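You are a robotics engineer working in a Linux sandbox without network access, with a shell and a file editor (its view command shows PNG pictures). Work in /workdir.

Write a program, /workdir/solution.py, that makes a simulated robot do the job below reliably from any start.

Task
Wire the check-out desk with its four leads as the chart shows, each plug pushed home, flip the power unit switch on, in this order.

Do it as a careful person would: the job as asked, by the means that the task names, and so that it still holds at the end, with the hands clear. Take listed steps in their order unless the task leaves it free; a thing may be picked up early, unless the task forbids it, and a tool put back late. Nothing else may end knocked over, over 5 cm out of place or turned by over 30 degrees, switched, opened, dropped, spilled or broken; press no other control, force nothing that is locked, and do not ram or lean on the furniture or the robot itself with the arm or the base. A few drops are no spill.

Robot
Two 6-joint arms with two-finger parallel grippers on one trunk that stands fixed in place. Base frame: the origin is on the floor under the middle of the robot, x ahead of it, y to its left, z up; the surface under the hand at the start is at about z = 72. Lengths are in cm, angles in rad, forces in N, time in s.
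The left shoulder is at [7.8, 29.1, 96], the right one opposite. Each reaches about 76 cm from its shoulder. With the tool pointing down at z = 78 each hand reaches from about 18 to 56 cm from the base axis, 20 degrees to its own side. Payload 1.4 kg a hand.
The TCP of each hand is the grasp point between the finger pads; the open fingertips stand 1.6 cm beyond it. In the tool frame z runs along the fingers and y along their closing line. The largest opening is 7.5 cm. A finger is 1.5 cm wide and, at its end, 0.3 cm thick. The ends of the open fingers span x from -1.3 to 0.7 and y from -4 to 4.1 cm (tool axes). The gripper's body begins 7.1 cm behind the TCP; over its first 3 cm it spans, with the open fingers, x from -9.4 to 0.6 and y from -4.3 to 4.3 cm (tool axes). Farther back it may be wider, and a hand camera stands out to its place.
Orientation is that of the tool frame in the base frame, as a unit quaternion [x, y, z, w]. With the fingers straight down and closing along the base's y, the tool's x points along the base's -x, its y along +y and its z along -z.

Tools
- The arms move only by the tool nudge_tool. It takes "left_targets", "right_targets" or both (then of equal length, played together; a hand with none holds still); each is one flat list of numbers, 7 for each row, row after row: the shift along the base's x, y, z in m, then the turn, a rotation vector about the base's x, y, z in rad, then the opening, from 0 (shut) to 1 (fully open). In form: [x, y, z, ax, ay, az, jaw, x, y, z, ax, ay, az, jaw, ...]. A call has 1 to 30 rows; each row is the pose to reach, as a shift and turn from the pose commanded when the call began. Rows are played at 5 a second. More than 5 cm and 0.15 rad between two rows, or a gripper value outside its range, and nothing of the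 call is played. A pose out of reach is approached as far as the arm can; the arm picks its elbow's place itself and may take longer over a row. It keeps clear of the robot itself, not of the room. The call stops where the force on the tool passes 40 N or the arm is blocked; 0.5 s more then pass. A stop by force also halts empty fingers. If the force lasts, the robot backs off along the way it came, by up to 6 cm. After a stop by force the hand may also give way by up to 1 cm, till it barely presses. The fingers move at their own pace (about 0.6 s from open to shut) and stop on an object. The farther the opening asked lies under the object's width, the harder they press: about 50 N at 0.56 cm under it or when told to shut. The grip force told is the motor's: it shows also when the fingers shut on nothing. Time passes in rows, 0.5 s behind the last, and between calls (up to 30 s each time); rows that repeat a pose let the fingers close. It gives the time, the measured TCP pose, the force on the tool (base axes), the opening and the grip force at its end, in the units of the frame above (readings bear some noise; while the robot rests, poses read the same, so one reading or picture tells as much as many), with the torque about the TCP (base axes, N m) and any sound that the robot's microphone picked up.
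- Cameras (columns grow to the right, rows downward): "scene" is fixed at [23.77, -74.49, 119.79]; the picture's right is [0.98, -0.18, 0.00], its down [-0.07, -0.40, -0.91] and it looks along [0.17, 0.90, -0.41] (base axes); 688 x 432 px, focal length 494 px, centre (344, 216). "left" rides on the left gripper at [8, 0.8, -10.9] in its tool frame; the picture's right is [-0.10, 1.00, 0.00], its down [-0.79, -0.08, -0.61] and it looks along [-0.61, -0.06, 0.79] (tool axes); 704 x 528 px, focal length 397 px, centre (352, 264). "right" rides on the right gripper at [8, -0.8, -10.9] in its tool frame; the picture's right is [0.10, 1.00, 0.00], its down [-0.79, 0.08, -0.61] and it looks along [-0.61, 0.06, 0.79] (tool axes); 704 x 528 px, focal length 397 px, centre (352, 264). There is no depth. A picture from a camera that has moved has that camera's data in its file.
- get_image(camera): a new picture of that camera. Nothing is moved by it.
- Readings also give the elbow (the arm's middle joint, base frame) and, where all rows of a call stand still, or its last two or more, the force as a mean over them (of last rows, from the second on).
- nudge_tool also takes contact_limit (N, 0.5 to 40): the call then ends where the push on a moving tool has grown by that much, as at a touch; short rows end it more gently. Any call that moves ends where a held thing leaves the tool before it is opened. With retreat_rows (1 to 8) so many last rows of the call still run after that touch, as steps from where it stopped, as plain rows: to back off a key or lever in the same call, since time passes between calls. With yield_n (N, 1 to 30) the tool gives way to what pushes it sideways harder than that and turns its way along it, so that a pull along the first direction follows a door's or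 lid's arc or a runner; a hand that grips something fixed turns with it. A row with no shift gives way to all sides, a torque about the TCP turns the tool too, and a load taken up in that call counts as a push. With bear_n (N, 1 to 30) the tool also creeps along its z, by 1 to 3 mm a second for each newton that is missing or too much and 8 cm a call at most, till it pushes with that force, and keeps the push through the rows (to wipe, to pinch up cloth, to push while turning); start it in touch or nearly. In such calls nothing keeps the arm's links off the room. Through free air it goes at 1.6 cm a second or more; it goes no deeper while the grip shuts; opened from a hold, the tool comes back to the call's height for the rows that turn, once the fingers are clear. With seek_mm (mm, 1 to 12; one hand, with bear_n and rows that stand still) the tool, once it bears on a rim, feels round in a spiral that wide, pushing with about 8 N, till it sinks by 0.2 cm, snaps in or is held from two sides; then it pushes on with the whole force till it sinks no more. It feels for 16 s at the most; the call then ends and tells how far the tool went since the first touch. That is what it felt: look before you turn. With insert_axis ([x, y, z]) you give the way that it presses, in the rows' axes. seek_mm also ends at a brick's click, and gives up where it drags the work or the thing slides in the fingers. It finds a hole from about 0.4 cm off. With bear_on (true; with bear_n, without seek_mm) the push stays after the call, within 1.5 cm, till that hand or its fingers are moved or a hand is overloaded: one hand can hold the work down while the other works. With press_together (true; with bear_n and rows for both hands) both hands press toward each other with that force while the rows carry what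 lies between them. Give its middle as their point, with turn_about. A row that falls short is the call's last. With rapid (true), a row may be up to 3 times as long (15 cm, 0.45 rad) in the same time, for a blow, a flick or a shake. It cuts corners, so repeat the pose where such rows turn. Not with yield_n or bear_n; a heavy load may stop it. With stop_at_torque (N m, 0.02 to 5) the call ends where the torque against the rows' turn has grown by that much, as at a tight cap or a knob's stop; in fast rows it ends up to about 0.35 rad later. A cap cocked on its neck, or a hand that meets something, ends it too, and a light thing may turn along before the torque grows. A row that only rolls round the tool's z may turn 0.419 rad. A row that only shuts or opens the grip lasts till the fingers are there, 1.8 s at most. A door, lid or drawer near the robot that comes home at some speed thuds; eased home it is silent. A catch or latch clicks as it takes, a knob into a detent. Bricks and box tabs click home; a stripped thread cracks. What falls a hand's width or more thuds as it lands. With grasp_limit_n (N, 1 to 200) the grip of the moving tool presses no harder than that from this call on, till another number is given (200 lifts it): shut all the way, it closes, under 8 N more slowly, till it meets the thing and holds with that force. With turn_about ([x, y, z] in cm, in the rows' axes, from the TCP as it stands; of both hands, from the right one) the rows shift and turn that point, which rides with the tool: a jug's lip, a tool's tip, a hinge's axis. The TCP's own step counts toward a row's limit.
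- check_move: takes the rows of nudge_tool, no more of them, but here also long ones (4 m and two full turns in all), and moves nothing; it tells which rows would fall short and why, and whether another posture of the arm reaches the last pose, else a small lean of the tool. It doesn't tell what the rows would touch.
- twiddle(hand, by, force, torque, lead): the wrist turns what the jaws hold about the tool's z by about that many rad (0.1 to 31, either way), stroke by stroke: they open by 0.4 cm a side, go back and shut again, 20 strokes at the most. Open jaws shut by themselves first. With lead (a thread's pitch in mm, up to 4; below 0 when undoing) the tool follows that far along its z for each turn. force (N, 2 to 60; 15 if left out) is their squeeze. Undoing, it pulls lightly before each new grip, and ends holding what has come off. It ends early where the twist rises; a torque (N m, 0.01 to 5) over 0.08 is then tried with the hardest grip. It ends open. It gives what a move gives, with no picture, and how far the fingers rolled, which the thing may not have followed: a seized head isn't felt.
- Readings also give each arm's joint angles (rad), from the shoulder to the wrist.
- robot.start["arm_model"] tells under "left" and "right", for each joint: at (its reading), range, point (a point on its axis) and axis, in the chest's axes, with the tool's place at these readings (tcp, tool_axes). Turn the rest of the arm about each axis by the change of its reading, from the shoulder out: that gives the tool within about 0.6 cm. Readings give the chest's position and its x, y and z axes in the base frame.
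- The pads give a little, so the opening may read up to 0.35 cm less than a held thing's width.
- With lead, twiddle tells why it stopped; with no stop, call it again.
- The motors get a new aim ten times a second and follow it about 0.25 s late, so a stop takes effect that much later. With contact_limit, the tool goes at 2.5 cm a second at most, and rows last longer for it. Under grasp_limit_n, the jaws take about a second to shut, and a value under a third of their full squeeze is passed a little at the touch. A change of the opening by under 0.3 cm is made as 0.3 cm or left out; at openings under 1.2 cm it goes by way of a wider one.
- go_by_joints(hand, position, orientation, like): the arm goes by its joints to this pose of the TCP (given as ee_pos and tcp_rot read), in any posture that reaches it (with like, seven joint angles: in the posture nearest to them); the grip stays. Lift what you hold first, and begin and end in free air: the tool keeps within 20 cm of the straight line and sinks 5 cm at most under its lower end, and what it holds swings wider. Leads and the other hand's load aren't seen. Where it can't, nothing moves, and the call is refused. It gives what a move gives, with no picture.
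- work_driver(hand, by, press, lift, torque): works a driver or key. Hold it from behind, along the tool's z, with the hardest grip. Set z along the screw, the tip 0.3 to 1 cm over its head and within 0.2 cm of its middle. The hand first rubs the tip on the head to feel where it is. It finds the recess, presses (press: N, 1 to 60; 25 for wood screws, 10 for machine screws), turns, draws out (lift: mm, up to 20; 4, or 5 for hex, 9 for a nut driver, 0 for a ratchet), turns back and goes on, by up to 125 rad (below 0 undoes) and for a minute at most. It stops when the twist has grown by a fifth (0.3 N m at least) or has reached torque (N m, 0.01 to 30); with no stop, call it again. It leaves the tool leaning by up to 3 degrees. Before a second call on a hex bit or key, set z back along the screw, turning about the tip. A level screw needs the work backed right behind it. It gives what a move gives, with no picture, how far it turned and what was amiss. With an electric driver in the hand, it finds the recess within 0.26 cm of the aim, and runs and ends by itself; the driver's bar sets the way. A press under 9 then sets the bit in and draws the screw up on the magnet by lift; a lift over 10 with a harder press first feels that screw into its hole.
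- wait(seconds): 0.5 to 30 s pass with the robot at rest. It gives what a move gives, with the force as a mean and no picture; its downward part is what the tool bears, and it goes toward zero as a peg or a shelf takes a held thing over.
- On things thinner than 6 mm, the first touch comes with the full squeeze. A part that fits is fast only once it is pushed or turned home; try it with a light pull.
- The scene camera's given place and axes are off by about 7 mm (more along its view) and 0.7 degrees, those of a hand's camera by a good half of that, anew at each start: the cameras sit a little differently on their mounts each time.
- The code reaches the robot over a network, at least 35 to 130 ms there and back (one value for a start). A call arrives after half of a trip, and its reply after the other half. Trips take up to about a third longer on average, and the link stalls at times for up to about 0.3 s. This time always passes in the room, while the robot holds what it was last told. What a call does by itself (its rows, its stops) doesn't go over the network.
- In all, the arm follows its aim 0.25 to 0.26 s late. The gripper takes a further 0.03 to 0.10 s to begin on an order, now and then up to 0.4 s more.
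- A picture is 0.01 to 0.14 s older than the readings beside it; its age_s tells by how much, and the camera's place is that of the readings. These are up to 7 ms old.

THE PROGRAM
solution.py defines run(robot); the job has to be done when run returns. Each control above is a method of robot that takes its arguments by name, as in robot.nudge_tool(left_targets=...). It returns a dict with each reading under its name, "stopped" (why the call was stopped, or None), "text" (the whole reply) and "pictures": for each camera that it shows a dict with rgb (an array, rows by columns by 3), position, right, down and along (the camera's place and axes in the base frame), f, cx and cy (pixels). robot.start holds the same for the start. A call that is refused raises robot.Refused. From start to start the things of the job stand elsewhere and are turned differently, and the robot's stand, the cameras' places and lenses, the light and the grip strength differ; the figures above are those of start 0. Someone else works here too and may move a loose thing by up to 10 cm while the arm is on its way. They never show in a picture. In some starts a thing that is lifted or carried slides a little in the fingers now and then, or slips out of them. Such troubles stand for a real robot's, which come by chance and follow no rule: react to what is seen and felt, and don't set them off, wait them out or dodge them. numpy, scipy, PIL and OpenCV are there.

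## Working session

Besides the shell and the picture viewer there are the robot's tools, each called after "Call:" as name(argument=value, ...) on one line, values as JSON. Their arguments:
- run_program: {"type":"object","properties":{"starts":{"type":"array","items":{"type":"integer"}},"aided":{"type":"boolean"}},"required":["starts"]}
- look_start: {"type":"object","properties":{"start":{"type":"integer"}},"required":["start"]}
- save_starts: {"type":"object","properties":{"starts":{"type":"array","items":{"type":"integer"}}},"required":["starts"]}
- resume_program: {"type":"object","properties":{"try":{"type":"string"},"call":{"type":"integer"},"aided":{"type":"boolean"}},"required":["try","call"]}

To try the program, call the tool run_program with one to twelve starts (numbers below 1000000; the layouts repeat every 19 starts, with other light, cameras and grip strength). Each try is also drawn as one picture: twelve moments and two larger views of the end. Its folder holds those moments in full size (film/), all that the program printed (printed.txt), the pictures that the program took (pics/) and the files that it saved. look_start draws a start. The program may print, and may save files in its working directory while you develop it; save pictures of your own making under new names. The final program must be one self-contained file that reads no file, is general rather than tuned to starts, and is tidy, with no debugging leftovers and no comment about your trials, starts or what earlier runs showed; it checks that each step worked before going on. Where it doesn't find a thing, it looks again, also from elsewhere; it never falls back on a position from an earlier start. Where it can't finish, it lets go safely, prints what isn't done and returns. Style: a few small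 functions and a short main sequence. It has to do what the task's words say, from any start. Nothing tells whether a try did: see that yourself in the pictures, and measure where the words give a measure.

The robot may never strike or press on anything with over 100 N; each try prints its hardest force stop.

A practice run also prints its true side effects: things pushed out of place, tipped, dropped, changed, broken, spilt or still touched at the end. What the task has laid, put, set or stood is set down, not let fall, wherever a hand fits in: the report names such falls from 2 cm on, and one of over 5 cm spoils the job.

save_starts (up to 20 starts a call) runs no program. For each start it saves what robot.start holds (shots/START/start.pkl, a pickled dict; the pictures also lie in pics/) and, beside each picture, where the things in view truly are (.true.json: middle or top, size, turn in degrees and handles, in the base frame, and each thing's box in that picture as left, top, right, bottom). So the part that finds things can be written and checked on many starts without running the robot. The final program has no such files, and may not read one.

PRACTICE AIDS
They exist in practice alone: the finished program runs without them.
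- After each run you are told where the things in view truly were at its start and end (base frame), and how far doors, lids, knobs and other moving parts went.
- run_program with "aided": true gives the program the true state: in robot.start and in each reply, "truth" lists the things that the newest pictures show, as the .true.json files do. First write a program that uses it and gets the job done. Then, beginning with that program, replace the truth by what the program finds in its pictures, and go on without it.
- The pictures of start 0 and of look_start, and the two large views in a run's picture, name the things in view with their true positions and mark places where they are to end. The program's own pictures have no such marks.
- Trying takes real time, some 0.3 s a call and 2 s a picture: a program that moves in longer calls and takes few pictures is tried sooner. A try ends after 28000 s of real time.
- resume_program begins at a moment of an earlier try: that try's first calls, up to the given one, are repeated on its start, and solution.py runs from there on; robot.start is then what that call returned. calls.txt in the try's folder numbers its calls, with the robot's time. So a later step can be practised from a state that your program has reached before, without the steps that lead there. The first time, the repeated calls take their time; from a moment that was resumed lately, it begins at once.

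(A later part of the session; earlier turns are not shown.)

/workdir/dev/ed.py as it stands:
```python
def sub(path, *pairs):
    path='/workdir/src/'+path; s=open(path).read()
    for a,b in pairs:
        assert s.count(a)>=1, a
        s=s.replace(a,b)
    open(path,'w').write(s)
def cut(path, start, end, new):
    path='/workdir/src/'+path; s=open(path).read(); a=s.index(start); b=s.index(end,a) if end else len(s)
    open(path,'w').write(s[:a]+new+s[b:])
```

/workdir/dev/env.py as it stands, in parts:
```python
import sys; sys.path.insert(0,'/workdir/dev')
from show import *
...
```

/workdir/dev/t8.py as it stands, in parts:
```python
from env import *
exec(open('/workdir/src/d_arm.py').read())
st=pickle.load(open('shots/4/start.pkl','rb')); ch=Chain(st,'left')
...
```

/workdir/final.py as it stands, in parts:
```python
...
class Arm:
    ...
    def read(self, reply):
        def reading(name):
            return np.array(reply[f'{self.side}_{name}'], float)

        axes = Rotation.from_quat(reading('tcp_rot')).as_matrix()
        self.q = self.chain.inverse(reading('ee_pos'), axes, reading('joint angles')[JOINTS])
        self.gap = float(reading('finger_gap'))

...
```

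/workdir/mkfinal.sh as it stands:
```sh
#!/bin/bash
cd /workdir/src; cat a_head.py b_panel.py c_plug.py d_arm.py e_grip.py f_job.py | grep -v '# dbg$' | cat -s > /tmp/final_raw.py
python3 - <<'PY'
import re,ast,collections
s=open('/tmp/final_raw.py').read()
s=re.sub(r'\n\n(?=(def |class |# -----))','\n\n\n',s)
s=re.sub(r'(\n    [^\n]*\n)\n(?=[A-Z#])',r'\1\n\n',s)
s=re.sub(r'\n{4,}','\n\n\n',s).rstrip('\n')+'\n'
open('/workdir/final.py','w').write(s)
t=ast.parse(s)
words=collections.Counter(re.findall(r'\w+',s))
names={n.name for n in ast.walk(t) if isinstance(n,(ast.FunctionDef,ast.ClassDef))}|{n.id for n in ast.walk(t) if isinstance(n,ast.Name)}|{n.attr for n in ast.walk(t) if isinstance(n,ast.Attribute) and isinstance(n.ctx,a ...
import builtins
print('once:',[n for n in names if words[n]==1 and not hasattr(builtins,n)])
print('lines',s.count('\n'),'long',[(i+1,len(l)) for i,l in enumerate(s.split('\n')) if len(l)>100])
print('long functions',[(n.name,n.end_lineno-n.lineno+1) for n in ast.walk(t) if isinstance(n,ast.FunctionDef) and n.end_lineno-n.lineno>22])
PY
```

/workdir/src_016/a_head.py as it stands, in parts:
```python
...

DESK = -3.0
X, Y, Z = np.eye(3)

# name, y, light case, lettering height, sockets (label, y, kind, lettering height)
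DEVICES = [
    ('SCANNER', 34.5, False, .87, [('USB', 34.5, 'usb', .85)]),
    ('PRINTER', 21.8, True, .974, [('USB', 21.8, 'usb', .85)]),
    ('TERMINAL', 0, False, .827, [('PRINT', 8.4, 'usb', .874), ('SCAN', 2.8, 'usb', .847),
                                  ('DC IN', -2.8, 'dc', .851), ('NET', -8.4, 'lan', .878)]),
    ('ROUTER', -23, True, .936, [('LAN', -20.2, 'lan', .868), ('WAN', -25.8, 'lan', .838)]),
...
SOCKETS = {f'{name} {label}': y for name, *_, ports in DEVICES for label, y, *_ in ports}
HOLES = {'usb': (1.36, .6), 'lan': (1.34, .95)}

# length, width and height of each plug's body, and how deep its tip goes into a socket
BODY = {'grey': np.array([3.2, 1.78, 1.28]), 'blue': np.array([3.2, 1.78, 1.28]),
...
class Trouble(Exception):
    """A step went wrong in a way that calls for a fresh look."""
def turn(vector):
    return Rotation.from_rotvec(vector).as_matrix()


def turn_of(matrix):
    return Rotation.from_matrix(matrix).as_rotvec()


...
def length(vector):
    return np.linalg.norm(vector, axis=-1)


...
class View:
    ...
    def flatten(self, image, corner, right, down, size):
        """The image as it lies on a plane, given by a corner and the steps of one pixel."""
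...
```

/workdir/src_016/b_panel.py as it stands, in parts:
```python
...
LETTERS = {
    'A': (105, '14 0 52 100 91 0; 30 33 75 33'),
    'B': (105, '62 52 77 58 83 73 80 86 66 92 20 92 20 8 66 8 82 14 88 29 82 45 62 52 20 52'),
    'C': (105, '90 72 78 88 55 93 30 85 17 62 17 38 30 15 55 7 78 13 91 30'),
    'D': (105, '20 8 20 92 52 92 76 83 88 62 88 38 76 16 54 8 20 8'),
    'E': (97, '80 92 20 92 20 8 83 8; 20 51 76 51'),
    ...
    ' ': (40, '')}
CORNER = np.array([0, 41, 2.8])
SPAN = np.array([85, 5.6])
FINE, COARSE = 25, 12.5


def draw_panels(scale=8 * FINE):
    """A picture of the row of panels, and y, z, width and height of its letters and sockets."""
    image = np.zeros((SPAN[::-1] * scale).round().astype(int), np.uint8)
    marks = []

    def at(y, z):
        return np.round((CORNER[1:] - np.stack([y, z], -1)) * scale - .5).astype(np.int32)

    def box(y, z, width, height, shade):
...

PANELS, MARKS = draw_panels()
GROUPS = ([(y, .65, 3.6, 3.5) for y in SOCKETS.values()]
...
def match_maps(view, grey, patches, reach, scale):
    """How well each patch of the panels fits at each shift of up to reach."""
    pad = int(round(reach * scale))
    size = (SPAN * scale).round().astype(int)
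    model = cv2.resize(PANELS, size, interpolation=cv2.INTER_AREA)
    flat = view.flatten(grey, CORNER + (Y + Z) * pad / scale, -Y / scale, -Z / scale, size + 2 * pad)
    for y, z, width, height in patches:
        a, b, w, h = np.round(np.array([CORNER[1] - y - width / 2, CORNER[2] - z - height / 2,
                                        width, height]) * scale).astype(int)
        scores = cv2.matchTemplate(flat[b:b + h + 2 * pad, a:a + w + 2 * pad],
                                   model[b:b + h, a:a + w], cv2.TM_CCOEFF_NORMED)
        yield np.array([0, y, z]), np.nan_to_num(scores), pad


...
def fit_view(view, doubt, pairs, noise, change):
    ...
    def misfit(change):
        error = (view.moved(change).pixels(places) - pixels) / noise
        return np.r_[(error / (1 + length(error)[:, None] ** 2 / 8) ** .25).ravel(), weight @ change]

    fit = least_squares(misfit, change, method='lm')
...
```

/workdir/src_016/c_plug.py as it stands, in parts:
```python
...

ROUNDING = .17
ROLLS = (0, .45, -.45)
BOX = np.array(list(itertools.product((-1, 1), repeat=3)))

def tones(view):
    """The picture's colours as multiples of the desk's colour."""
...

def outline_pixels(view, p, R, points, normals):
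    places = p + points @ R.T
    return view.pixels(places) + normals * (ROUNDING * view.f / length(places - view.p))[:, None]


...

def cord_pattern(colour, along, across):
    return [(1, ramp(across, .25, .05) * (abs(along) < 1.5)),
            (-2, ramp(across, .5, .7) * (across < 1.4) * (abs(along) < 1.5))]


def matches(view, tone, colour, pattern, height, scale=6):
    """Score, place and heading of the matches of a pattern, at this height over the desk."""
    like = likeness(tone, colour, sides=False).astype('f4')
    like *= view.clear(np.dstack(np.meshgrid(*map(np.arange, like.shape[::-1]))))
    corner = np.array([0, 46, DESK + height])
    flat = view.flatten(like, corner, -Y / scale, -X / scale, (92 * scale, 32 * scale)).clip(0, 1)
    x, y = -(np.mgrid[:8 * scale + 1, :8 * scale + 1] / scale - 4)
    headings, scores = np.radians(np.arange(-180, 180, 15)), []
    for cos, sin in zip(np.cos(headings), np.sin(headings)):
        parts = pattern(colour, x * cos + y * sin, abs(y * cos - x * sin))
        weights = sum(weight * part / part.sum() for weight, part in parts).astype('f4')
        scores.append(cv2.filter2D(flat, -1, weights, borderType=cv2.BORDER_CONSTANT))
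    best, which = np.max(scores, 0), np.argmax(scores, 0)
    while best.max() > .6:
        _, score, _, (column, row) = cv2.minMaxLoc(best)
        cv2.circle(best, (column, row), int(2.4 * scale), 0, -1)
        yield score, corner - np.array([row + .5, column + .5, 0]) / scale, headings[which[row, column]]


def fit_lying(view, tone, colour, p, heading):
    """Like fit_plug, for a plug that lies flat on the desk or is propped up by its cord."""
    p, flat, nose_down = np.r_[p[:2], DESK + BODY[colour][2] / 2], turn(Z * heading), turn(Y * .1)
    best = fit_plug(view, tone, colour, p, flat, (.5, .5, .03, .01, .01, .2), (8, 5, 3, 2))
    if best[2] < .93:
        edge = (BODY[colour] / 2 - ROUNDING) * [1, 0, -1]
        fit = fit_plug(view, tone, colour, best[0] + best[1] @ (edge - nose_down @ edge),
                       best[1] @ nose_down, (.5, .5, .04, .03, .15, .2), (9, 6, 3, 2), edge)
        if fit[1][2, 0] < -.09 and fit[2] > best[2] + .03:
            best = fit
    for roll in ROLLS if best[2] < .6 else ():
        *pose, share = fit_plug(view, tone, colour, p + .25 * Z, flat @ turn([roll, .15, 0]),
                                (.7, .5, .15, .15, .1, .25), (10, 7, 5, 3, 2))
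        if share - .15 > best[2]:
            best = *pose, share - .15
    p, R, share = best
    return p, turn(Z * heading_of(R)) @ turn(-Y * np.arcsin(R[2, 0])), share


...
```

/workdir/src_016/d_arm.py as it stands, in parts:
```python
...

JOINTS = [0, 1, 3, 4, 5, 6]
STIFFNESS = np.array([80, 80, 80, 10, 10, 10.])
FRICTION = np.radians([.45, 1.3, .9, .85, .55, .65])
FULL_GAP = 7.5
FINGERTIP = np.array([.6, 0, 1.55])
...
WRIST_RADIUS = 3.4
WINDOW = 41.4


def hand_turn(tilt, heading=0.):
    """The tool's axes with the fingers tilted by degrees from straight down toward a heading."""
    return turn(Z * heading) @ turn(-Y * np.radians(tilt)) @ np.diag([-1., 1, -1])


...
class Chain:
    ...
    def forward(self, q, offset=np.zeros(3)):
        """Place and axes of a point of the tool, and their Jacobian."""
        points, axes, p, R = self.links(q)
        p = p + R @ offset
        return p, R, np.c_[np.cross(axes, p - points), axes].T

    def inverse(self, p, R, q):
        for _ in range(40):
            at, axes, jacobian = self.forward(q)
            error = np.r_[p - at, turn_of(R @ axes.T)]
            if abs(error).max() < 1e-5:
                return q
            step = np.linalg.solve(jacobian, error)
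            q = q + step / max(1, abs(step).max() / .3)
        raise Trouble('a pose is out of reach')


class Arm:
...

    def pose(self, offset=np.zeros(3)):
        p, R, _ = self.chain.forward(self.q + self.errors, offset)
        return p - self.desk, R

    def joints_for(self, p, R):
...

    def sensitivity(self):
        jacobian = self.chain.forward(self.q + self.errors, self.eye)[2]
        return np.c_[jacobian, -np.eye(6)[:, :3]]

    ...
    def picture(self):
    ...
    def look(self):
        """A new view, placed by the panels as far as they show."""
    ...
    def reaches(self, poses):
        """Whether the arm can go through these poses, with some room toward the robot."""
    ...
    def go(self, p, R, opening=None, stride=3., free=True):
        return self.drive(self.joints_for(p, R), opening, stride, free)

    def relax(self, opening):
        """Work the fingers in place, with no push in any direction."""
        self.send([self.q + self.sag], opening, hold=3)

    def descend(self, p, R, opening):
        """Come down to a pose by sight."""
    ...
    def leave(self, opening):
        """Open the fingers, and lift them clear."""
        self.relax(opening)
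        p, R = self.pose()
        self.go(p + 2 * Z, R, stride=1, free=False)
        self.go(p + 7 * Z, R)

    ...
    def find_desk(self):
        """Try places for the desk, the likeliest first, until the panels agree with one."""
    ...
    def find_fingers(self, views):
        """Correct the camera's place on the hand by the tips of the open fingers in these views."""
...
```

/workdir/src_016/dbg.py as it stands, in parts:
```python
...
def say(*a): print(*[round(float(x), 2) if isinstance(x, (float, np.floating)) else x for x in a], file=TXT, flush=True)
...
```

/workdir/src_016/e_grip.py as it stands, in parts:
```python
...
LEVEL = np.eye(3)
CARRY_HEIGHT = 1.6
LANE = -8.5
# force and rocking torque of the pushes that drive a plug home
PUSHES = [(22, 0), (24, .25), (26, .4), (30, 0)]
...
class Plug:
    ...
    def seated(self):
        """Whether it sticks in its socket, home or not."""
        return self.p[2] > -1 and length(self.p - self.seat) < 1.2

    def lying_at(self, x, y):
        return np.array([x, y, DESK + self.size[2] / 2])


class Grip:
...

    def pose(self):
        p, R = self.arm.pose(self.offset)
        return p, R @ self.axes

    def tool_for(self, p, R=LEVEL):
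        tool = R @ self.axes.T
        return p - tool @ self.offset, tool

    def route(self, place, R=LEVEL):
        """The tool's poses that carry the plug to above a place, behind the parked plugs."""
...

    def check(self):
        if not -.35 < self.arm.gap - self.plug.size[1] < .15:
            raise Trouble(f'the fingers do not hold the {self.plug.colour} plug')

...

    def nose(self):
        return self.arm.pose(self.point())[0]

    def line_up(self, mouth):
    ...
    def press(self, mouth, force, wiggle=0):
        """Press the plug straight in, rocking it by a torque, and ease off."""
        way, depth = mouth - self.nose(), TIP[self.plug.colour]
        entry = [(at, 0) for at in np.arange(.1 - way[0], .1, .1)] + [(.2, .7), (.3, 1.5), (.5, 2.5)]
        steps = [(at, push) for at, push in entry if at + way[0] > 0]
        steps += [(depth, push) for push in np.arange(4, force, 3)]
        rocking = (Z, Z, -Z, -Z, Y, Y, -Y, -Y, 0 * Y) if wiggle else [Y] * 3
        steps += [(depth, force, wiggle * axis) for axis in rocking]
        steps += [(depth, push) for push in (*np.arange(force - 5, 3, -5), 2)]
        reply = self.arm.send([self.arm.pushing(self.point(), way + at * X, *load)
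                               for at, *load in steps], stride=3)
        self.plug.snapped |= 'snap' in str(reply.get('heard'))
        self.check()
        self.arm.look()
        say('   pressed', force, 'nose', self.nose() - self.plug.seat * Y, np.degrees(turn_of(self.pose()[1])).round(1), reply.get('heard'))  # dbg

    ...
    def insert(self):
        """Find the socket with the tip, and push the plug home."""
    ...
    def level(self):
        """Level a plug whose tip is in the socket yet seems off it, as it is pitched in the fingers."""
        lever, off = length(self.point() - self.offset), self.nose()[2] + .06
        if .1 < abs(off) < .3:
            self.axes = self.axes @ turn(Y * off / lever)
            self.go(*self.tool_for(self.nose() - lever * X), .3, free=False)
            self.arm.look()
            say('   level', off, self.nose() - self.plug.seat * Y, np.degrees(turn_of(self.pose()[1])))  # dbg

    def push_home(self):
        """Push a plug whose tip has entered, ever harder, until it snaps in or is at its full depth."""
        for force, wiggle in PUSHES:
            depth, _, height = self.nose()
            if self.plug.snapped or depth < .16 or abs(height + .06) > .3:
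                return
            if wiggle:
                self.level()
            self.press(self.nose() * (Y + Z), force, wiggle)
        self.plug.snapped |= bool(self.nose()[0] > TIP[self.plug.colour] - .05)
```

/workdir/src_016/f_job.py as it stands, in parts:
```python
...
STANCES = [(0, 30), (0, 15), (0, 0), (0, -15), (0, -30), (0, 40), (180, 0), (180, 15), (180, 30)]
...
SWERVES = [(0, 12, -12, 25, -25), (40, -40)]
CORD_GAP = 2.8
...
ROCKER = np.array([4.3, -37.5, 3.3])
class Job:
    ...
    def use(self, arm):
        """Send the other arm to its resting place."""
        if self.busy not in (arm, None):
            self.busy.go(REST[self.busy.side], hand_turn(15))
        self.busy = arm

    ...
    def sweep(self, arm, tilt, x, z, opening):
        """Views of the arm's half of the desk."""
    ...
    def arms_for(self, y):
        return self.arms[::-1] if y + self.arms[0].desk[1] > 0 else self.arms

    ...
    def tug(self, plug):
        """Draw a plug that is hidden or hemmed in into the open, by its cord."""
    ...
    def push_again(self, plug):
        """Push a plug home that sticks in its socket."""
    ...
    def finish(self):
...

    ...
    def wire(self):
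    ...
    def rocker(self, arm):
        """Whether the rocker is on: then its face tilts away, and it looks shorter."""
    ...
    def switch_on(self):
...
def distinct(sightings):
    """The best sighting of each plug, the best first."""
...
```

```bash
cd /workdir && cat src/f_job.py
```

```text
# ---------------------------------------------------------------- the job

CHART = {'grey': ('TERMINAL SCAN', 'SCANNER USB'), 'blue': ('TERMINAL PRINT', 'PRINTER USB'),
         'yellow': ('ROUTER LAN', 'TERMINAL NET'), 'black': ('POWER DC OUT', 'TERMINAL DC IN')}
HANDOVER = -14.3
HOVER = 5.2
# Each step takes the plug for a socket to a parking place at this y, or plugs it in (None).
# The long leads cross the desk end by end, so that no cord is pulled taut, covers a waiting
# plug or is hooked through another.
STEPS = [('TERMINAL PRINT', None), ('PRINTER USB', None), ('POWER DC OUT', 3.4),
         ('SCANNER USB', -2.8), ('TERMINAL NET', None), ('ROUTER LAN', None),
         ('TERMINAL SCAN', HANDOVER), ('TERMINAL DC IN', 15), ('SCANNER USB', 28),
         ('TERMINAL SCAN', -.8), ('SCANNER USB', None), ('POWER DC OUT', HANDOVER),
         ('TERMINAL SCAN', None), ('TERMINAL DC IN', None), ('POWER DC OUT', None)]
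REST = {'left': np.array([-11, 28, 14]), 'right': np.array([-11, -35, 14])}
SWEEP = {'left': (2, 13, 23, 33), 'right': (-8, -18, -28, -38)}
# degrees by which a hand may be turned round and tilted, leant off the window or the panels,
# and set askew to a plug
STANCES = [(0, 30), (0, 15), (0, 0), (0, -15), (0, -30), (0, 40), (180, 0), (180, 15), (180, 30)]
LEANS = [0 * X, 10 * X, 18 * X, -18 * Y]
SWERVES = [(0, 12, -12, 25, -25), (40, -40)]
CORD_GAP = 2.8
PATIENCE = 24
ROCKER = np.array([4.3, -37.5, 3.3])


class Job:
    def __init__(self, robot):
        self.arms = [Arm(robot, 'right'), Arm(robot, 'left')]
        self.plugs = {socket: Plug(colour, socket) for colour in CHART for socket in CHART[colour]}
        self.busy, self.grip, self.setbacks, self.switched_on = None, None, 0, False

    def use(self, arm):
        """Send the other arm to its resting place."""
        if self.busy not in (arm, None):
            self.busy.go(REST[self.busy.side], hand_turn(15))
        self.busy = arm

    def find_desk(self):
        for arm, y in zip(self.arms, (-20, 20)):
            arm.desk = self.arms[0].desk
            for tilt, shift in ((20, 0), (10, -8), (20, 5), (0, -12)):
                arm.go(np.array([33, y + shift * np.sign(y), 91]) - arm.desk, hand_turn(tilt))
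                if arm.find_desk():
                    break
            else:
                raise Trouble(f'the {arm.side} hand did not find the desk')
            say('desk', arm.side, arm.desk, np.degrees(arm.errors))  # dbg
            arm.go(REST[arm.side], hand_turn(15))

    def sweep(self, arm, tilt, x, z, opening):
        """Views of the arm's half of the desk."""
        self.use(arm)
        views = []
        for y in SWEEP[arm.side]:
            arm.go(np.array([x - arm.desk[0], y, z]), hand_turn(tilt), opening)
            views.append(arm.look())
        return views

    def find_fingers(self):
        for arm in self.arms:
            if not any(arm.find_fingers(self.sweep(arm, tilt, 29, 11, FULL_GAP)) for tilt in (-5, -12)):
                raise Trouble(f'the {arm.side} camera did not find the fingertips')

    def loose(self, colour):
        return [plug for plug in self.plugs.values() if plug.colour == colour and not plug.seated()]

    def identify(self, colour, sightings):
        """The best sighting of each loose plug of this colour, by where the plugs were last."""
        loose = self.loose(colour)
        best = distinct(sightings)[:len(loose)]
        order = min(itertools.permutations(loose, len(best)), key=lambda plugs: sum(
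            length(plug.p - p) ** 2 for plug, (_, p, _) in zip(plugs, best)))
        return dict(zip(order, best))

    def survey(self, wanted):
        """Look over the desk for these plugs, and tell whether all were seen."""
        sightings, found = {plug.colour: [] for plug in wanted}, {}
        arms = sorted(self.arms, key=lambda arm: arm is not self.busy)
        for (tilt, x, z), arm in itertools.product(((-5, 29, 11), (-15, 26, 9), (5, 33, 7)), arms):
            views = self.sweep(arm, tilt, x, z, 0)
            for colour, seen in sightings.items():
                seen += [sighting for view in views for sighting in find_plugs(view, colour)]
            found = {plug: sighting for colour, seen in sightings.items()
                     for plug, sighting in self.identify(colour, seen).items()}
            say('SURVEY', *[f'{c[:3]} {q:.2f} {p[:2]} {np.degrees(np.arctan2(R[1, 0], R[0, 0])):.0f};' for c in sightings for q, p, R in distinct(sightings[c])])  # dbg
            if all(plug in found and found[plug][0] > 1.6 for plug in wanted):
                break
        for plug, (_, p, R) in found.items():
            plug.p, plug.R = p, R
        return all(plug in found for plug in wanted)

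    def hover(self, grip, away=HOVER):
        self.use(grip.arm)
        grip.arm.go(*grip.grasp(away), grip.opening)
        return grip.arm.look()

    def spot(self, grip):
        """Look for the plug from over its last place, and tell whether it was seen."""
        plug = grip.plug
        for away in (HOVER, HOVER, HOVER + 1.5):
            found = find_plugs(self.hover(grip, away), plug.colour)
            say('   spot', plug.p, *[f'{q:.2f} {p[:2]} {np.degrees(np.arctan2(R[1, 0], R[0, 0])):.0f};' for q, p, R in found])  # dbg
            found = [(p, R) for _, p, R in found
                     if min(self.loose(plug.colour), key=lambda other: length(other.p - p)) is plug]
            if found:
                plug.p, plug.R = min(found, key=lambda pose: length(pose[0] - plug.p))
                note(colour=plug.colour, p=plug.p, R=plug.R, share=0)  # dbg
                return True
        return False

    def inspect(self, arm, plug):
        """Look whether the plug sticks in its socket, and how far it is from home."""
        self.use(arm)
        arm.go(plug.seat + (-2, 0, 7), hand_turn(25))
        view = arm.look()
        p, R, share = fit_plug(view, tones(view), plug.colour, plug.seat - .2 * X, LEVEL,
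                               (.5, .05, .05, .01, .03, .03), (9, 5, 3, 2))
        note(colour=plug.colour, p=p, R=R, share=share)  # dbg
        say('   inspect', plug.socket, share, p - plug.seat)  # dbg
        plug.snapped &= bool(share > .35 and p[0] > plug.seat[0] - .3)
        plug.home = plug.snapped
        if share > .35:
            plug.p, plug.R = p, R
        elif plug.seated():
            plug.p = plug.lying_at(-5, plug.seat[1])

    def arms_for(self, y):
        return self.arms[::-1] if y + self.arms[0].desk[1] > 0 else self.arms

    def grips(self, arm, plug):
        """The grips by which the arm can lift the plug, the one for plugging in first."""
        for (flip, tilt), swerves in [(stance, swerves) for swerves in SWERVES for stance in STANCES]:
            for lean, swerve in itertools.product(LEANS, swerves):
                hand = turn(plug.R.T @ np.radians(lean)) @ hand_turn(tilt, np.radians(flip + swerve))
                exact = (flip, tilt) == STANCES[0] and not any(lean) and abs(swerve) < 20
                grip = Grip(arm, plug, hand, exact)
                poses = (p, R), (low, _) = grip.grasp(HOVER), grip.grasp()
                if all(arm.fits(at, R, grip.opening) for at in (p + .7 * X, low)):
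                    self.use(arm)
                    if arm.reaches(poses):
                        grip.label = flip, tilt, lean, swerve  # dbg
                        yield grip
                    break

    def places(self, plug, y, reach=3):
        """Free places to lay the plug down on its way to y, the best first."""
        places = [plug.lying_at(x, at + shift) for at in (y, HANDOVER, min(plug.p[1], 30))
                  for shift in np.arange(reach, -reach - 1, -1.5) for x in (-5, -7.5, -10.5, -13, -16)]
        for other in self.plugs.values():
            room = (np.inf if other.seated() else 5, 3.6)
            places = [place for place in places if other is plug or any(abs(place - other.p)[:2] > room)]
        return sorted(places, key=lambda place: abs(place[1] - y) - place[0])

    def plan(self, plug, parking):
        """A grip, and the place and turn to which it takes the plug; None if there is none."""
        y = plug.seat[1] if parking is None else parking
        arms = self.arms_for((plug.p[1] + y) / 2)
        for arm in arms if parking is None else ():
            grip = next(self.grips(arm, plug), None)
            if grip and grip.exact and arm.reaches(grip.route(plug.seat) + [grip.tool_for(plug.seat)]):
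                return grip, plug.seat, LEVEL
        grips = {}
        for R in LEVEL, turn(Z * heading_of(plug.R) / 2):
            for place, arm in itertools.product(self.places(plug, y), arms):
                if length(place - plug.p) < 1.5 and length(turn_of(R.T @ plug.R)) < .2:
                    continue
                if arm not in grips:
                    grips[arm] = list(itertools.islice(self.grips(arm, plug), 3))
                for grip in grips[arm]:
                    poses = grip.route(place, R) + [grip.tool_for(place, R)]
                    if all(arm.fits(*pose) for pose in poses):
                        self.use(arm)
                        if arm.reaches(poses):
                            return grip, place, R
        return None

    def approach(self, plug, parking):
        """Bring a hand over the plug, wherever it has got to. Gives what plan gives."""
        for _ in range(5):
            plan, last_p, last_R = self.plan(plug, parking), plug.p, plug.R
            if plan: say('  plan', plan[0].arm.side, plan[0].label, 'from', plug.p, round(np.degrees(heading_of(plug.R))), 'to', plan[1])  # dbg
            spotted = plan and self.spot(plan[0])
            if not (spotted or self.survey([plug])):
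                return None
            if length(plug.p - last_p) < .8 and all(abs(turn_of(plug.R.T @ last_R)) < (.25, .25, .12)):
                if plan and not spotted:
                    self.hover(plan[0])
                return plan
        return None

    def tug(self, plug):
        """Draw a plug that is hidden or hemmed in into the open, by its cord."""
        x, y = np.clip(plug.p[:2], (-14, -38), (-3, 33))
        arm = self.arms_for(y)[0]
        self.use(arm)
        arm.go(np.array([x - 3, y, 8]), hand_turn(0), 0)
        view = arm.look()
        lane = min((place[1] for place in self.places(plug, y, 6)), key=lambda at: abs(at - y), default=y)
        shift = np.array([-4.5 if x > -11 else 6, np.clip(lane - plug.p[1], -4, 4), 0])
        pieces = sorted(matches(view, tones(view), plug.colour, cord_pattern, .3),
                        key=lambda piece: abs(length(piece[1] - plug.p) - 4 - plug.setbacks))
        say('TUG', plug.p, shift, *[f'{q:.2f} {p[:2]} {np.degrees(h):.0f};' for q, p, h in pieces[:5]])  # dbg
        for (_, place, heading), tilt in itertools.product(pieces[:5], (20, 0, -20)):
            R = hand_turn(tilt, (heading + np.pi / 2) % np.pi - np.pi / 2)
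            p = place - .2 * Z - R @ FINGERTIP
            pull = [(p + way, R) for way in (Z, Z + shift / 2, Z + shift, .4 * Z + shift)]
            if arm.reaches([(p + 4 * Z, R), (p, R), *pull]):
                say('   tug at', place, tilt)  # dbg
                arm.go(p + 4 * Z, R, CORD_GAP)
                arm.look()
                try:
                    arm.descend(p, R, CORD_GAP)
                    arm.relax(0)
                    for pose in pull:
                        arm.go(*pose, stride=1, free=False)
                finally:
                    arm.leave(CORD_GAP)
                plug.p = plug.lying_at(*(plug.p + shift)[:2])
                return

    def push_again(self, plug):
        """Push a plug home that sticks in its socket."""
        arm = self.arms_for(plug.seat[1])[0]
        self.inspect(arm, plug)
        if plug.seated() and not plug.home:
            self.grip = Grip(arm, plug, hand_turn(30), True)
            self.hover(self.grip)
            self.grip.take()
            self.grip.push_home()
            self.finish()

    def finish(self):
        grip, self.grip = self.grip, None
        grip.release()
        self.inspect(grip.arm, grip.plug)

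    def advance(self, plug, parking):
        """Take the plug as far toward its parking place or socket as one grip allows."""
        plan = self.approach(plug, parking)
        if plan is None:
            self.tug(plug)
            raise Trouble(f'the {plug.colour} plug was hidden or hemmed in')
        grip, place, R = plan
        self.grip = grip
        grip.take()
        grip.carry(place, R)
        if place is plug.seat:
            grip.insert()
            self.finish()
        else:
            grip.put_down(place, R)
            self.grip = None

    def lay_aside(self, grip):
        """Put a held plug down at the nearest free place."""
        plug = grip.plug
        grip.withdraw()
        p, R = grip.pose()
        R = turn(Z * heading_of(R))
        for place in sorted(self.places(plug, p[1], 6), key=lambda place: length(place - p)):
            if grip.arm.fits(*grip.tool_for(place, R)):
                grip.go(*grip.tool_for(place + 2.8 * Z, R), 1)
                return grip.put_down(place, R)
        raise Trouble('there is no free place')

    def let_go(self):
        """Lay down what a hand holds, and lift the hand clear."""
        grip, self.grip = self.grip, None
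        if grip is None or grip.taken is None:
            if self.busy and self.busy.pose()[0][2] < 4:
                self.busy.leave(grip.opening if grip else self.busy.opening)
            return
        depth, _, height = grip.nose()
        with contextlib.suppress(Trouble):
            grip.check()
            return self.lay_aside(grip)
        grip.release()
        grip.plug.p = grip.plug.lying_at(*grip.plug.p[:2])
        if depth > -.3 and abs(height) < 1:
            self.inspect(grip.arm, grip.plug)

    def step(self, plug, parking):
        """Park the plug at this y, or with None plug it in."""
        plug.setbacks = 0
        parked = parking is not None and abs(plug.p[1] - parking) < 1.6 and plug.p[0] > -8
        for _ in range(10 if parking is None else 5):
            if plug.home or parked:
                return
            try:
                if plug.seated():
                    self.push_again(plug)
                else:
                    self.advance(plug, parking)
                    parked = parking is not None and abs(plug.p[1] - parking) < 3.1
            except Trouble as trouble:
                say('TROUBLE', trouble)  # dbg
                print(f'{plug.socket}: {trouble}.')
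                with contextlib.suppress(Trouble):
                    self.let_go()
                plug.setbacks += 1
                self.setbacks += 1
                if self.setbacks > PATIENCE:
                    raise Trouble('too much has gone wrong') from trouble

    def unwired(self):
        return [plug for plug in self.plugs.values() if not plug.home]

    def wire(self):
        for socket, parking in STEPS:
            say('STEP', socket, parking)  # dbg
            self.step(self.plugs[socket], parking)
        for _ in range(3):
            for plug in sorted(self.plugs.values(), key=lambda plug: -plug.seat[1]):
                self.inspect(self.arms_for(plug.seat[1])[0], plug)
            if not self.unwired():
                return
            for plug in self.unwired():
                self.step(plug, None)
        raise Trouble('not every plug stays home')

    def rocker(self, arm):
        """Whether the rocker is on: then its face tilts away, and it looks shorter."""
        arm.go(ROCKER + (-6.3, 0, 10.5), hand_turn(30), 0)
        view = arm.look()
        rgb = view.flatten(view.picture['rgb'], ROCKER + (4, 2.5, 0), -Y / 20, -X / 20, (100, 150))
        red = rgb[..., 0] > 1.8 * rgb[..., 1:].max(-1) + 8
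        rows = np.nonzero(red.sum(1) > 15)[0]
        if len(rows) < 40:
            raise Trouble('the switch is not to be seen')
        say('rocker', np.ptp(rows) / 20)  # dbg
        return np.ptp(rows) / 20 < 4.2

    def switch_on(self):
        arm, R = self.arms[0], hand_turn(42)
        self.use(arm)
        for ahead in (.7, .9, .5, None):
            self.switched_on = self.rocker(arm)
            if self.switched_on or ahead is None:
                return
            over = ROCKER + ahead * X - R @ FINGERTIP
            for height in (5, 2.2, 1.4, .9, .5, .1, -.4):
                if arm.go(over + height * Z, R, stride=2 if height > 2 else .5, free=height > 1).get('heard'):
                    break
                arm.look()
            arm.go(over + 5 * Z, R, stride=1.5, free=False)


def distinct(sightings):
    """The best sighting of each plug, the best first."""
    kept = []
    for sighting in sorted(sightings, key=lambda sighting: -sighting[0]):
        if all(length(sighting[1] - other[1]) > 2.5 for other in kept):
            kept.append(sighting)
    return kept


def run(robot):
    job = Job(robot)
    try:
        job.find_desk()
        job.find_fingers()
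        job.survey(job.unwired())
        job.wire()
        job.switch_on()
    except Trouble as trouble:
        print(f'Stopped: {trouble}.')
    finally: save()  # dbg
    try:
        job.let_go()
        job.use(None)
    except Trouble as trouble:
        print(f'A hand could not be cleared: {trouble}.')
    for plug in job.unwired():
        print(f'Not done: the {plug.colour} plug is not home in {plug.socket}.')
    print('The desk is wired and switched on.' if job.switched_on else 'Not done: the switch is off.')
```

View /workdir/start0/pics/000_scene.png

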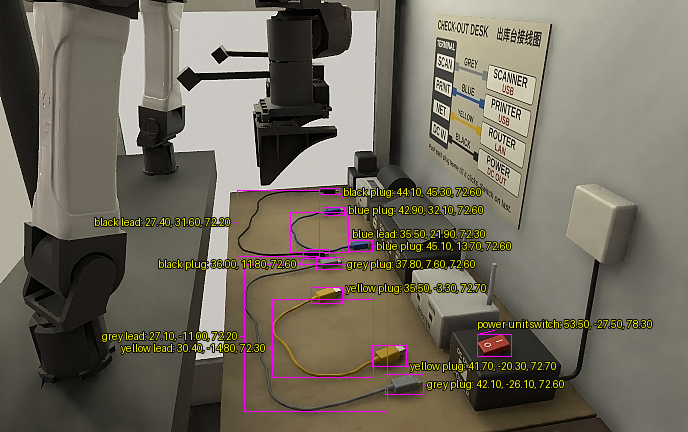

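```bash
cd /workdir && cat dev/ed.py && cat > /tmp/tidy1.py <<'EOF'
import sys
sys.path.insert(0,'/workdir/dev')
from ed import sub, cut

sub('src/a_head.py',
("DESK = -3.0\nX, Y, Z = np.eye(3)\n", "X, Y, Z = np.eye(3)\nDESK = -3.0  # height of the desk's top\n"),
("# name, y, light case, lettering height, sockets (label, y, kind, lettering height)\n",
 "# the chart on the wall: the two sockets that each lead joins\n"
 "CHART = {'grey': ('TERMINAL SCAN', 'SCANNER USB'), 'blue': ('TERMINAL PRINT', 'PRINTER USB'),\n"
 "         'yellow': ('ROUTER LAN', 'TERMINAL NET'), 'black': ('POWER DC OUT', 'TERMINAL DC IN')}\n\n"
 "# name, y, light case, lettering height, sockets (label, y, kind, lettering height)\n"),
("HOLES = {'usb': (1.36, .6), 'lan': (1.34, .95)}\n",
 "HOLES = {'usb': (1.36, .6), 'lan': (1.34, .95)}\nROCKER = np.array([4.3, -37.5, 3.3])  # middle of the power unit's switch\n"),
)

sub('src/b_panel.py',
("CORNER = np.array([0, 41, 2.8])\nSPAN = np.array([85, 5.6])\nFINE, COARSE = 25, 12.5\n",
 "# upper left corner, width and height of the row of panels, and pixels to a cm in its pictures\n"
 "CORNER = np.array([0, 41, 2.8])\nSPAN = np.array([85, 5.6])\nFINE, COARSE = 25, 12.5\n"),
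("    flat = view.flatten(grey, CORNER + (Y + Z) * pad / scale, -Y / scale, -Z / scale, size + 2 * pad)\n",
 "    corner = CORNER + (Y + Z) * pad / scale\n"
 "    flat = view.flatten(grey, corner, -Y / scale, -Z / scale, size + 2 * pad)\n"),
("        return np.r_[(error / (1 + length(error)[:, None] ** 2 / 8) ** .25).ravel(), weight @ change]\n",
 "        damped = error / (1 + length(error)[:, None] ** 2 / 8) ** .25\n"
 "        return np.r_[damped.ravel(), weight @ change]\n"),
)
cut('src/b_panel.py', "def draw_panels(", "PANELS, MARKS = draw_panels()", '''class Drawing:
    """A picture of the row of panels, with y, z, width and height of its letters and sockets."""

    def __init__(self, scale=8 * FINE):
        self.scale, self.marks = scale, []
        self.image = np.zeros((SPAN[::-1] * scale).round().astype(int), np.uint8)

    def at(self, y, z):
        return np.round((CORNER[1:] - np.stack([y, z], -1)) * self.scale - .5).astype(np.int32)

    def box(self, y, z, width, height, shade):
        cv2.rectangle(self.image, self.at(y + width / 2, z + height / 2),
                      self.at(y - width / 2, z - height / 2), shade, -1)

    def write(self, text, y, z, height, ink, paper):
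        unit = height / 100
        y += unit * sum(LETTERS[letter][0] for letter in text) / 2
        for advance, strokes in map(LETTERS.get, text):
            width = unit * advance
            if strokes:
                for stroke in strokes.split(';'):
                    along, up = np.array(stroke.split(), float).reshape(-1, 2).T
                    line = self.at(y - unit * along, z + unit * (up - 50))
                    cv2.polylines(self.image, [line], False, ink, int(19 * unit * self.scale))
                for side in (1, -1):
                    self.box(y - width / 2, z + side * (height / 2 + .1), width + .1, .2, paper)
                self.marks.append((y - width / 2, z, max(width + .2, .9), height + .35))
            y -= width

    def socket(self, y, kind):
        self.box(y, 0, 2.62, 1.82, 200)
        if kind in HOLES:
            self.box(y, 0, *HOLES[kind], 30)
        else:
            cv2.circle(self.image, self.at(y, 0), int(.35 * self.scale), 30, -1)
        self.marks.append((y, 0, 3.1, 2.2))


def draw_panels():
    drawing = Drawing()
    for name, middle, light, height, ports in DEVICES:
        shades = (30, 200) if light else (200, 30)
        drawing.box(middle, 0, 2 * (ports[0][1] - middle) + 9, SPAN[1], shades[1])
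        drawing.write(name, middle + .015, -2.015, height, *shades)
        for label, y, kind, height in ports:
            drawing.write(label, y + .012, 1.715, height, *shades)
            drawing.socket(y, kind)
    shrink = FINE / drawing.scale
    image = cv2.resize(drawing.image, None, fx=shrink, fy=shrink, interpolation=cv2.INTER_AREA)
    return cv2.GaussianBlur(image.astype('f4'), (0, 0), .8), drawing.marks


''')

sub('src/c_plug.py',
("ROUNDING = .17\nROLLS = (0, .45, -.45)\n", "ROUNDING = .17  # radius of a plug's edges\n"),
("    for roll in ROLLS if best[2] < .6 else ():\n", "    for roll in (0, .45, -.45) if best[2] < .6 else ():\n"),
("        yield score, corner - np.array([row + .5, column + .5, 0]) / scale, headings[which[row, column]]\n",
 "        place = corner - np.array([row + .5, column + .5, 0]) / scale\n"
 "        yield score, place, headings[which[row, column]]\n"),
("def outline_pixels(view, p, R, points, normals):\n", "def outline_pixels(view, p, R, points, normals):\n    \"\"\"Where the rounded body's outline lies in the picture.\"\"\"\n"),
("def cord_pattern(colour, along, across):\n", "def cord_pattern(_, along, across):\n    \"\"\"Like plug_pattern, for a free stretch of cord.\"\"\"\n"),
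)

sub('src/d_arm.py',
("JOINTS = [0, 1, 3, 4, 5, 6]\nSTIFFNESS", "# the joints that move, their stiffness (N m per rad) and the lag that friction gives them\nJOINTS = [0, 1, 3, 4, 5, 6]\nSTIFFNESS"),
("WINDOW = 41.4\n", "WINDOW = 41.4  # the y that the arm keeps short of, for the window beside the desk\n"),
("    def inverse(self, p, R, q):\n", "    def inverse(self, p, R, q):\n        \"\"\"Joint angles near q for a pose of the tool.\"\"\"\n"),
("    def pose(self, offset=np.zeros(3)):\n        p, R, _ = self.chain.forward(self.q + self.errors, offset)\n",
 "    def pose(self, offset=np.zeros(3)):\n        \"\"\"Where a point of the tool truly is, and the tool's axes.\"\"\"\n        p, R, _ = self.chain.forward(self.q + self.errors, offset)\n"),
("    def sensitivity(self):\n", "    def sensitivity(self):\n        \"\"\"How the camera's pose depends on the joints' errors and the desk's place.\"\"\"\n"),
)

sub('src/e_grip.py',
("CARRY_HEIGHT = 1.6\nLANE = -8.5\n",
 "CARRY_HEIGHT = 1.6\nLANE = -8.5  # the x at which plugs are carried along the desk\n"
 "SETTLING = .06  # how far under a socket's middle a tip comes to lie in it\n"),
("        entry = [(at, 0) for at in np.arange(.1 - way[0], .1, .1)] + [(.2, .7), (.3, 1.5), (.5, 2.5)]\n",
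 "        entry = [(at, 0) for at in np.arange(.1 - way[0], .1, .1)]\n        entry += [(.2, .7), (.3, 1.5), (.5, 2.5)]\n"),
('        """Level a plug whose tip is in the socket yet seems off it, as it is pitched in the fingers."""\n',
 '        """Level a plug that is pitched in the fingers, as its entered tip seems off the socket."""\n'),
("self.nose()[2] + .06\n", "self.nose()[2] + SETTLING\n"),
("abs(height + .06) > .3", "abs(height + SETTLING) > .3"),
('        """Push a plug whose tip has entered, ever harder, until it snaps in or is at its full depth."""\n',
 '        """Push a plug whose tip has entered, ever harder, till it snaps in or is at full depth."""\n'),
("    def pose(self):\n        p, R = self.arm.pose(self.offset)\n", "    def pose(self):\n        \"\"\"The held plug's pose.\"\"\"\n        p, R = self.arm.pose(self.offset)\n"),
("    def tool_for(self, p, R=LEVEL):\n", "    def tool_for(self, p, R=LEVEL):\n        \"\"\"The tool's pose that gives the held plug this pose.\"\"\"\n"),
("    def check(self):\n", "    def check(self):\n        \"\"\"Make sure that the fingers stand as far apart as the plug is wide.\"\"\"\n"),
("    def nose(self):\n", "    def nose(self):\n        \"\"\"Where the end of the plug's tip is; its x is the depth in the socket.\"\"\"\n"),
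)

cut('src/f_job.py', "CHART = {", "# Each step takes", "HANDOVER = -14.3  # a y that both hands reach\n")
sub('src/f_job.py',
("REST = {'left'", "# where each hand waits, and at which y it looks down on the desk\nREST = {'left'"),
("CORD_GAP = 2.8\nPATIENCE = 24\nROCKER = np.array([4.3, -37.5, 3.3])\n",
 "HOVER = 5.2  # how far from its grasp a hand looks at a plug\n"
 "CORD_GAP = 2.8  # the fingers' opening round a cord\n"
 "PATIENCE = 24  # setbacks after which the job is given up\n"),
("class Job:\n", "class Job:\n    \"\"\"The two arms, the eight plugs, and the steps that bring them home.\"\"\"\n\n"),
("    def find_desk(self):\n", "    def find_desk(self):\n        \"\"\"Let each hand find the panels, from other places if need be.\"\"\"\n"),
("""    def find_fingers(self):
        for arm in self.arms:
            if not any(arm.find_fingers(self.sweep(arm, tilt, 29, 11, FULL_GAP)) for tilt in (-5, -12)):
""", """    def find_fingers(self):
        \"\"\"Let each camera find its own fingertips against the desk.\"\"\"
        for arm in self.arms:
            sweeps = (self.sweep(arm, tilt, 29, 11, FULL_GAP) for tilt in (-5, -12))
            if not any(map(arm.find_fingers, sweeps)):
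"""),
("    def arms_for(self, y):\n", "    def arms_for(self, y):\n        \"\"\"The arms, the one nearer to this y first.\"\"\"\n"),
("        for (flip, tilt), swerves in [(stance, swerves) for swerves in SWERVES for stance in STANCES]:\n",
 "        for swerves, (flip, tilt) in itertools.product(SWERVES, STANCES):\n"),
("                hand = turn(plug.R.T @ np.radians(lean)) @ hand_turn(tilt, np.radians(flip + swerve))\n",
 "                upright = hand_turn(tilt, np.radians(flip + swerve))\n"
 "                hand = turn(plug.R.T @ np.radians(lean)) @ upright\n"),
("""                  for shift in np.arange(reach, -reach - 1, -1.5) for x in (-5, -7.5, -10.5, -13, -16)]
        for other in self.plugs.values():
            room = (np.inf if other.seated() else 5, 3.6)
            places = [place for place in places if other is plug or any(abs(place - other.p)[:2] > room)]
""", """                  for shift in np.arange(reach, -reach - 1, -1.5)
                  for x in (-5, -7.5, -10.5, -13, -16)]
        for other in set(self.plugs.values()) - {plug}:
            room = (np.inf if other.seated() else 5, 3.6)
            places = [place for place in places if any(abs(place - other.p)[:2] > room)]
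"""),
("""            if grip and grip.exact and arm.reaches(grip.route(plug.seat) + [grip.tool_for(plug.seat)]):
                return grip, plug.seat, LEVEL
        grips = {}
""", """            if grip and grip.exact and arm.reaches(grip.way_to(plug.seat)):
                return grip, plug.seat, LEVEL
        return self.plan_parking(plug, y, arms)

    def plan_parking(self, plug, y, arms):
        \"\"\"Like plan, for laying the plug down straighter, or nearer to this y.\"\"\"
        grips = {}
"""),
("                    poses = grip.route(place, R) + [grip.tool_for(place, R)]\n", "                    poses = grip.way_to(place, R)\n"),
("            if length(plug.p - last_p) < .8 and all(abs(turn_of(plug.R.T @ last_R)) < (.25, .25, .12)):\n",
 "            turned = abs(turn_of(plug.R.T @ last_R))\n"
 "            if length(plug.p - last_p) < .8 and all(turned < (.25, .25, .12)):\n"),
("    def finish(self):\n", "    def finish(self):\n        \"\"\"Let go of a plug in its socket, and look whether it stays home.\"\"\"\n"),
("    def wire(self):\n", "    def wire(self):\n        \"\"\"Take the steps, then look at every plug and mend what is not home.\"\"\"\n"),
)
sub('src/e_grip.py',
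("    def check(self):\n", """    def way_to(self, place, R=LEVEL):
        \"\"\"The route, and the tool's pose with the plug at the place.\"\"\"
        return self.route(place, R) + [self.tool_for(place, R)]

    def check(self):
"""))
cut('src/f_job.py', "    def tug(self, plug):", "    def push_again(", '''    def tug(self, plug):
        """Draw a plug that is hidden or hemmed in into the open, by its cord."""
        x, y = np.clip(plug.p[:2], (-14, -38), (-3, 33))
        arm = self.arms_for(y)[0]
        self.use(arm)
        arm.go(np.array([x - 3, y, 8]), hand_turn(0), 0)
        view = arm.look()
        lanes = [place[1] for place in self.places(plug, y, 6)]
        lane = min(lanes, key=lambda at: abs(at - y), default=y)
        shift = np.array([-4.5 if x > -11 else 6, np.clip(lane - plug.p[1], -4, 4), 0])
        pieces = sorted(matches(view, tones(view), plug.colour, cord_pattern, .3),
                        key=lambda piece: abs(length(piece[1] - plug.p) - 4 - plug.setbacks))
        say('TUG', plug.p, shift, *[f'{q:.2f} {p[:2]} {np.degrees(h):.0f};' for q, p, h in pieces[:5]])  # dbg
        for (_, place, heading), tilt in itertools.product(pieces[:5], (20, 0, -20)):
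            R = hand_turn(tilt, (heading + np.pi / 2) % np.pi - np.pi / 2)
            if drag(arm, place - .2 * Z - R @ FINGERTIP, R, shift):
                plug.p = plug.lying_at(*(plug.p + shift)[:2])
                return

''')
cut('src/f_job.py', "    def rocker(self, arm):", "def distinct(", '''    def switch_on(self):
        """Press the rocker's far end until it is seen to be on."""
        arm = self.arms[0]
        self.use(arm)
        for ahead in (.7, .9, .5):
            if rocker_is_on(arm):
                break
            press_rocker(arm, ROCKER + ahead * X)
        self.switched_on = rocker_is_on(arm)


def rocker_is_on(arm):
    """Look at the rocker: when on, its face tilts away, and it looks shorter."""
    for aside in (0, 2, -2):
        arm.go(ROCKER + (-6.3, aside, 10.5), hand_turn(30), 0)
        view = arm.look()
        rgb = view.flatten(view.picture['rgb'], ROCKER + (4, 2.5, 0), -Y / 20, -X / 20, (100, 150))
        red = rgb[..., 0] > 1.8 * rgb[..., 1:].max(-1) + 8
        rows = np.nonzero(red.sum(1) > 15)[0]
        if len(rows) >= 40:
            say('rocker', np.ptp(rows) / 20)  # dbg
            return np.ptp(rows) / 20 < 4.2
    raise Trouble('the switch is not to be seen')


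def press_rocker(arm, place):
    """Lower the shut fingers onto a place of the rocker, step by step until it clicks."""
    R = hand_turn(42)
    over = place - R @ FINGERTIP
    try:
        for height in (5, 2.2, 1.4, .9, .5, .1, -.4):
            if arm.go(over + height * Z, R, stride=2 if height > 2 else .5,
                      free=height > 1).get('heard'):
                break
            arm.look()
    except Trouble as trouble:
        print(f'Switch: {trouble}.')
    arm.go(over + 5 * Z, R, stride=1.5, free=False)


def drag(arm, p, R, shift):
    """Pinch a cord with the tool at this pose and draw it along; False if that is out of reach."""
    pull = [(p + way, R) for way in (Z, Z + shift / 2, Z + shift, .4 * Z + shift)]
    if not arm.reaches([(p + 4 * Z, R), (p, R), *pull]):
        return False
    arm.go(p + 4 * Z, R, CORD_GAP)
    arm.look()
    try:
        arm.descend(p, R, CORD_GAP)
        arm.relax(0)
        for pose in pull:
            arm.go(*pose, stride=1, free=False)
    finally:
        arm.leave(CORD_GAP)
    return True


''')
sub('src/f_job.py',
("""    print('The desk is wired and switched on.' if job.switched_on else 'Not done: the switch is off.')""",
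"""    print('Wired and switched on.' if job.switched_on else 'Not done: the switch is not on.')"""))
EOF
python3 /tmp/tidy1.py && ./mkfinal.sh
```

```text
def sub(path, *pairs):
    path='/workdir/src/'+path; s=open(path).read()
    for a,b in pairs:
        assert s.count(a)>=1, a
        s=s.replace(a,b)
    open(path,'w').write(s)
def cut(path, start, end, new):
    path='/workdir/src/'+path; s=open(path).read(); a=s.index(start); b=s.index(end,a) if end else len(s)
    open(path,'w').write(s[:a]+new+s[b:])Traceback (most recent call last):
  File "/tmp/tidy1.py", line 5, in <module>
    sub('src/a_head.py',
    ~~~^^^^^^^^^^^^^^^^^
    ("DESK = -3.0\nX, Y, Z = np.eye(3)\n", "X, Y, Z = np.eye(3)\nDESK = -3.0  # height of the desk's top\n"),
    ^^^^^^^^^^^^^^^^^^^^^^^^^^^^^^^^^^^^^^^^^^^^^^^^^^^^^^^^^^^^^^^^^^^^^^^^^^^^^^^^^^^^^^^^^^^^^^^^^^^^^^^^^
    ...<6 lines>...
     "HOLES = {'usb': (1.36, .6), 'lan': (1.34, .95)}\nROCKER = np.array([4.3, -37.5, 3.3])  # middle of the power unit's switch\n"),
     ^^^^^^^^^^^^^^^^^^^^^^^^^^^^^^^^^^^^^^^^^^^^^^^^^^^^^^^^^^^^^^^^^^^^^^^^^^^^^^^^^^^^^^^^^^^^^^^^^^^^^^^^^^^^^^^^^^^^^^^^^^^^^^^^
    )
    ^
  File "/workdir/dev/ed.py", line 2, in sub
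    path='/workdir/src/'+path; s=open(path).read()
                                 ~~~~^^^^^^
FileNotFoundError: [Errno 2] No such file or directory: '/workdir/src/src/a_head.py'
```

```bash
cd /workdir && sed -i "s#'src/#'#g" /tmp/tidy1.py && python3 - <<'EOF'
s=open('/tmp/tidy1.py').read()
a='''        for ahead in (.7, .9, .5):
            if rocker_is_on(arm):
                break
            press_rocker(arm, ROCKER + ahead * X)
        self.switched_on = rocker_is_on(arm)
'''
b='''        self.switched_on = rocker_is_on(arm)
        for ahead in (.7, .9, .5):
            if not self.switched_on:
                press_rocker(arm, ROCKER + ahead * X)
                self.switched_on = rocker_is_on(arm)
'''
assert a in s
open('/tmp/tidy1.py','w').write(s.replace(a,b))
EOF
python3 /tmp/tidy1.py && ./mkfinal.sh && cp -r src src_017 && python3 - <<'EOF'
import importlib.util, numpy as np, sys
def load(path,name):
    sp=importlib.util.spec_from_file_location(name,path); m=importlib.util.module_from_spec(sp); sp.loader.exec_module(m); return m
new=load('/workdir/final.py','new')
src=''.join(open('/workdir/src_016/'+f).read() for f in ('a_head.py','b_panel.py'))
old={}; exec(src,old)
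print(abs(new.PANELS-old['PANELS']).max(), new.MARKS==old['MARKS'])
EOF
```

```text
once: ['run']
lines 1388 long []
long functions []
0.0 True
```

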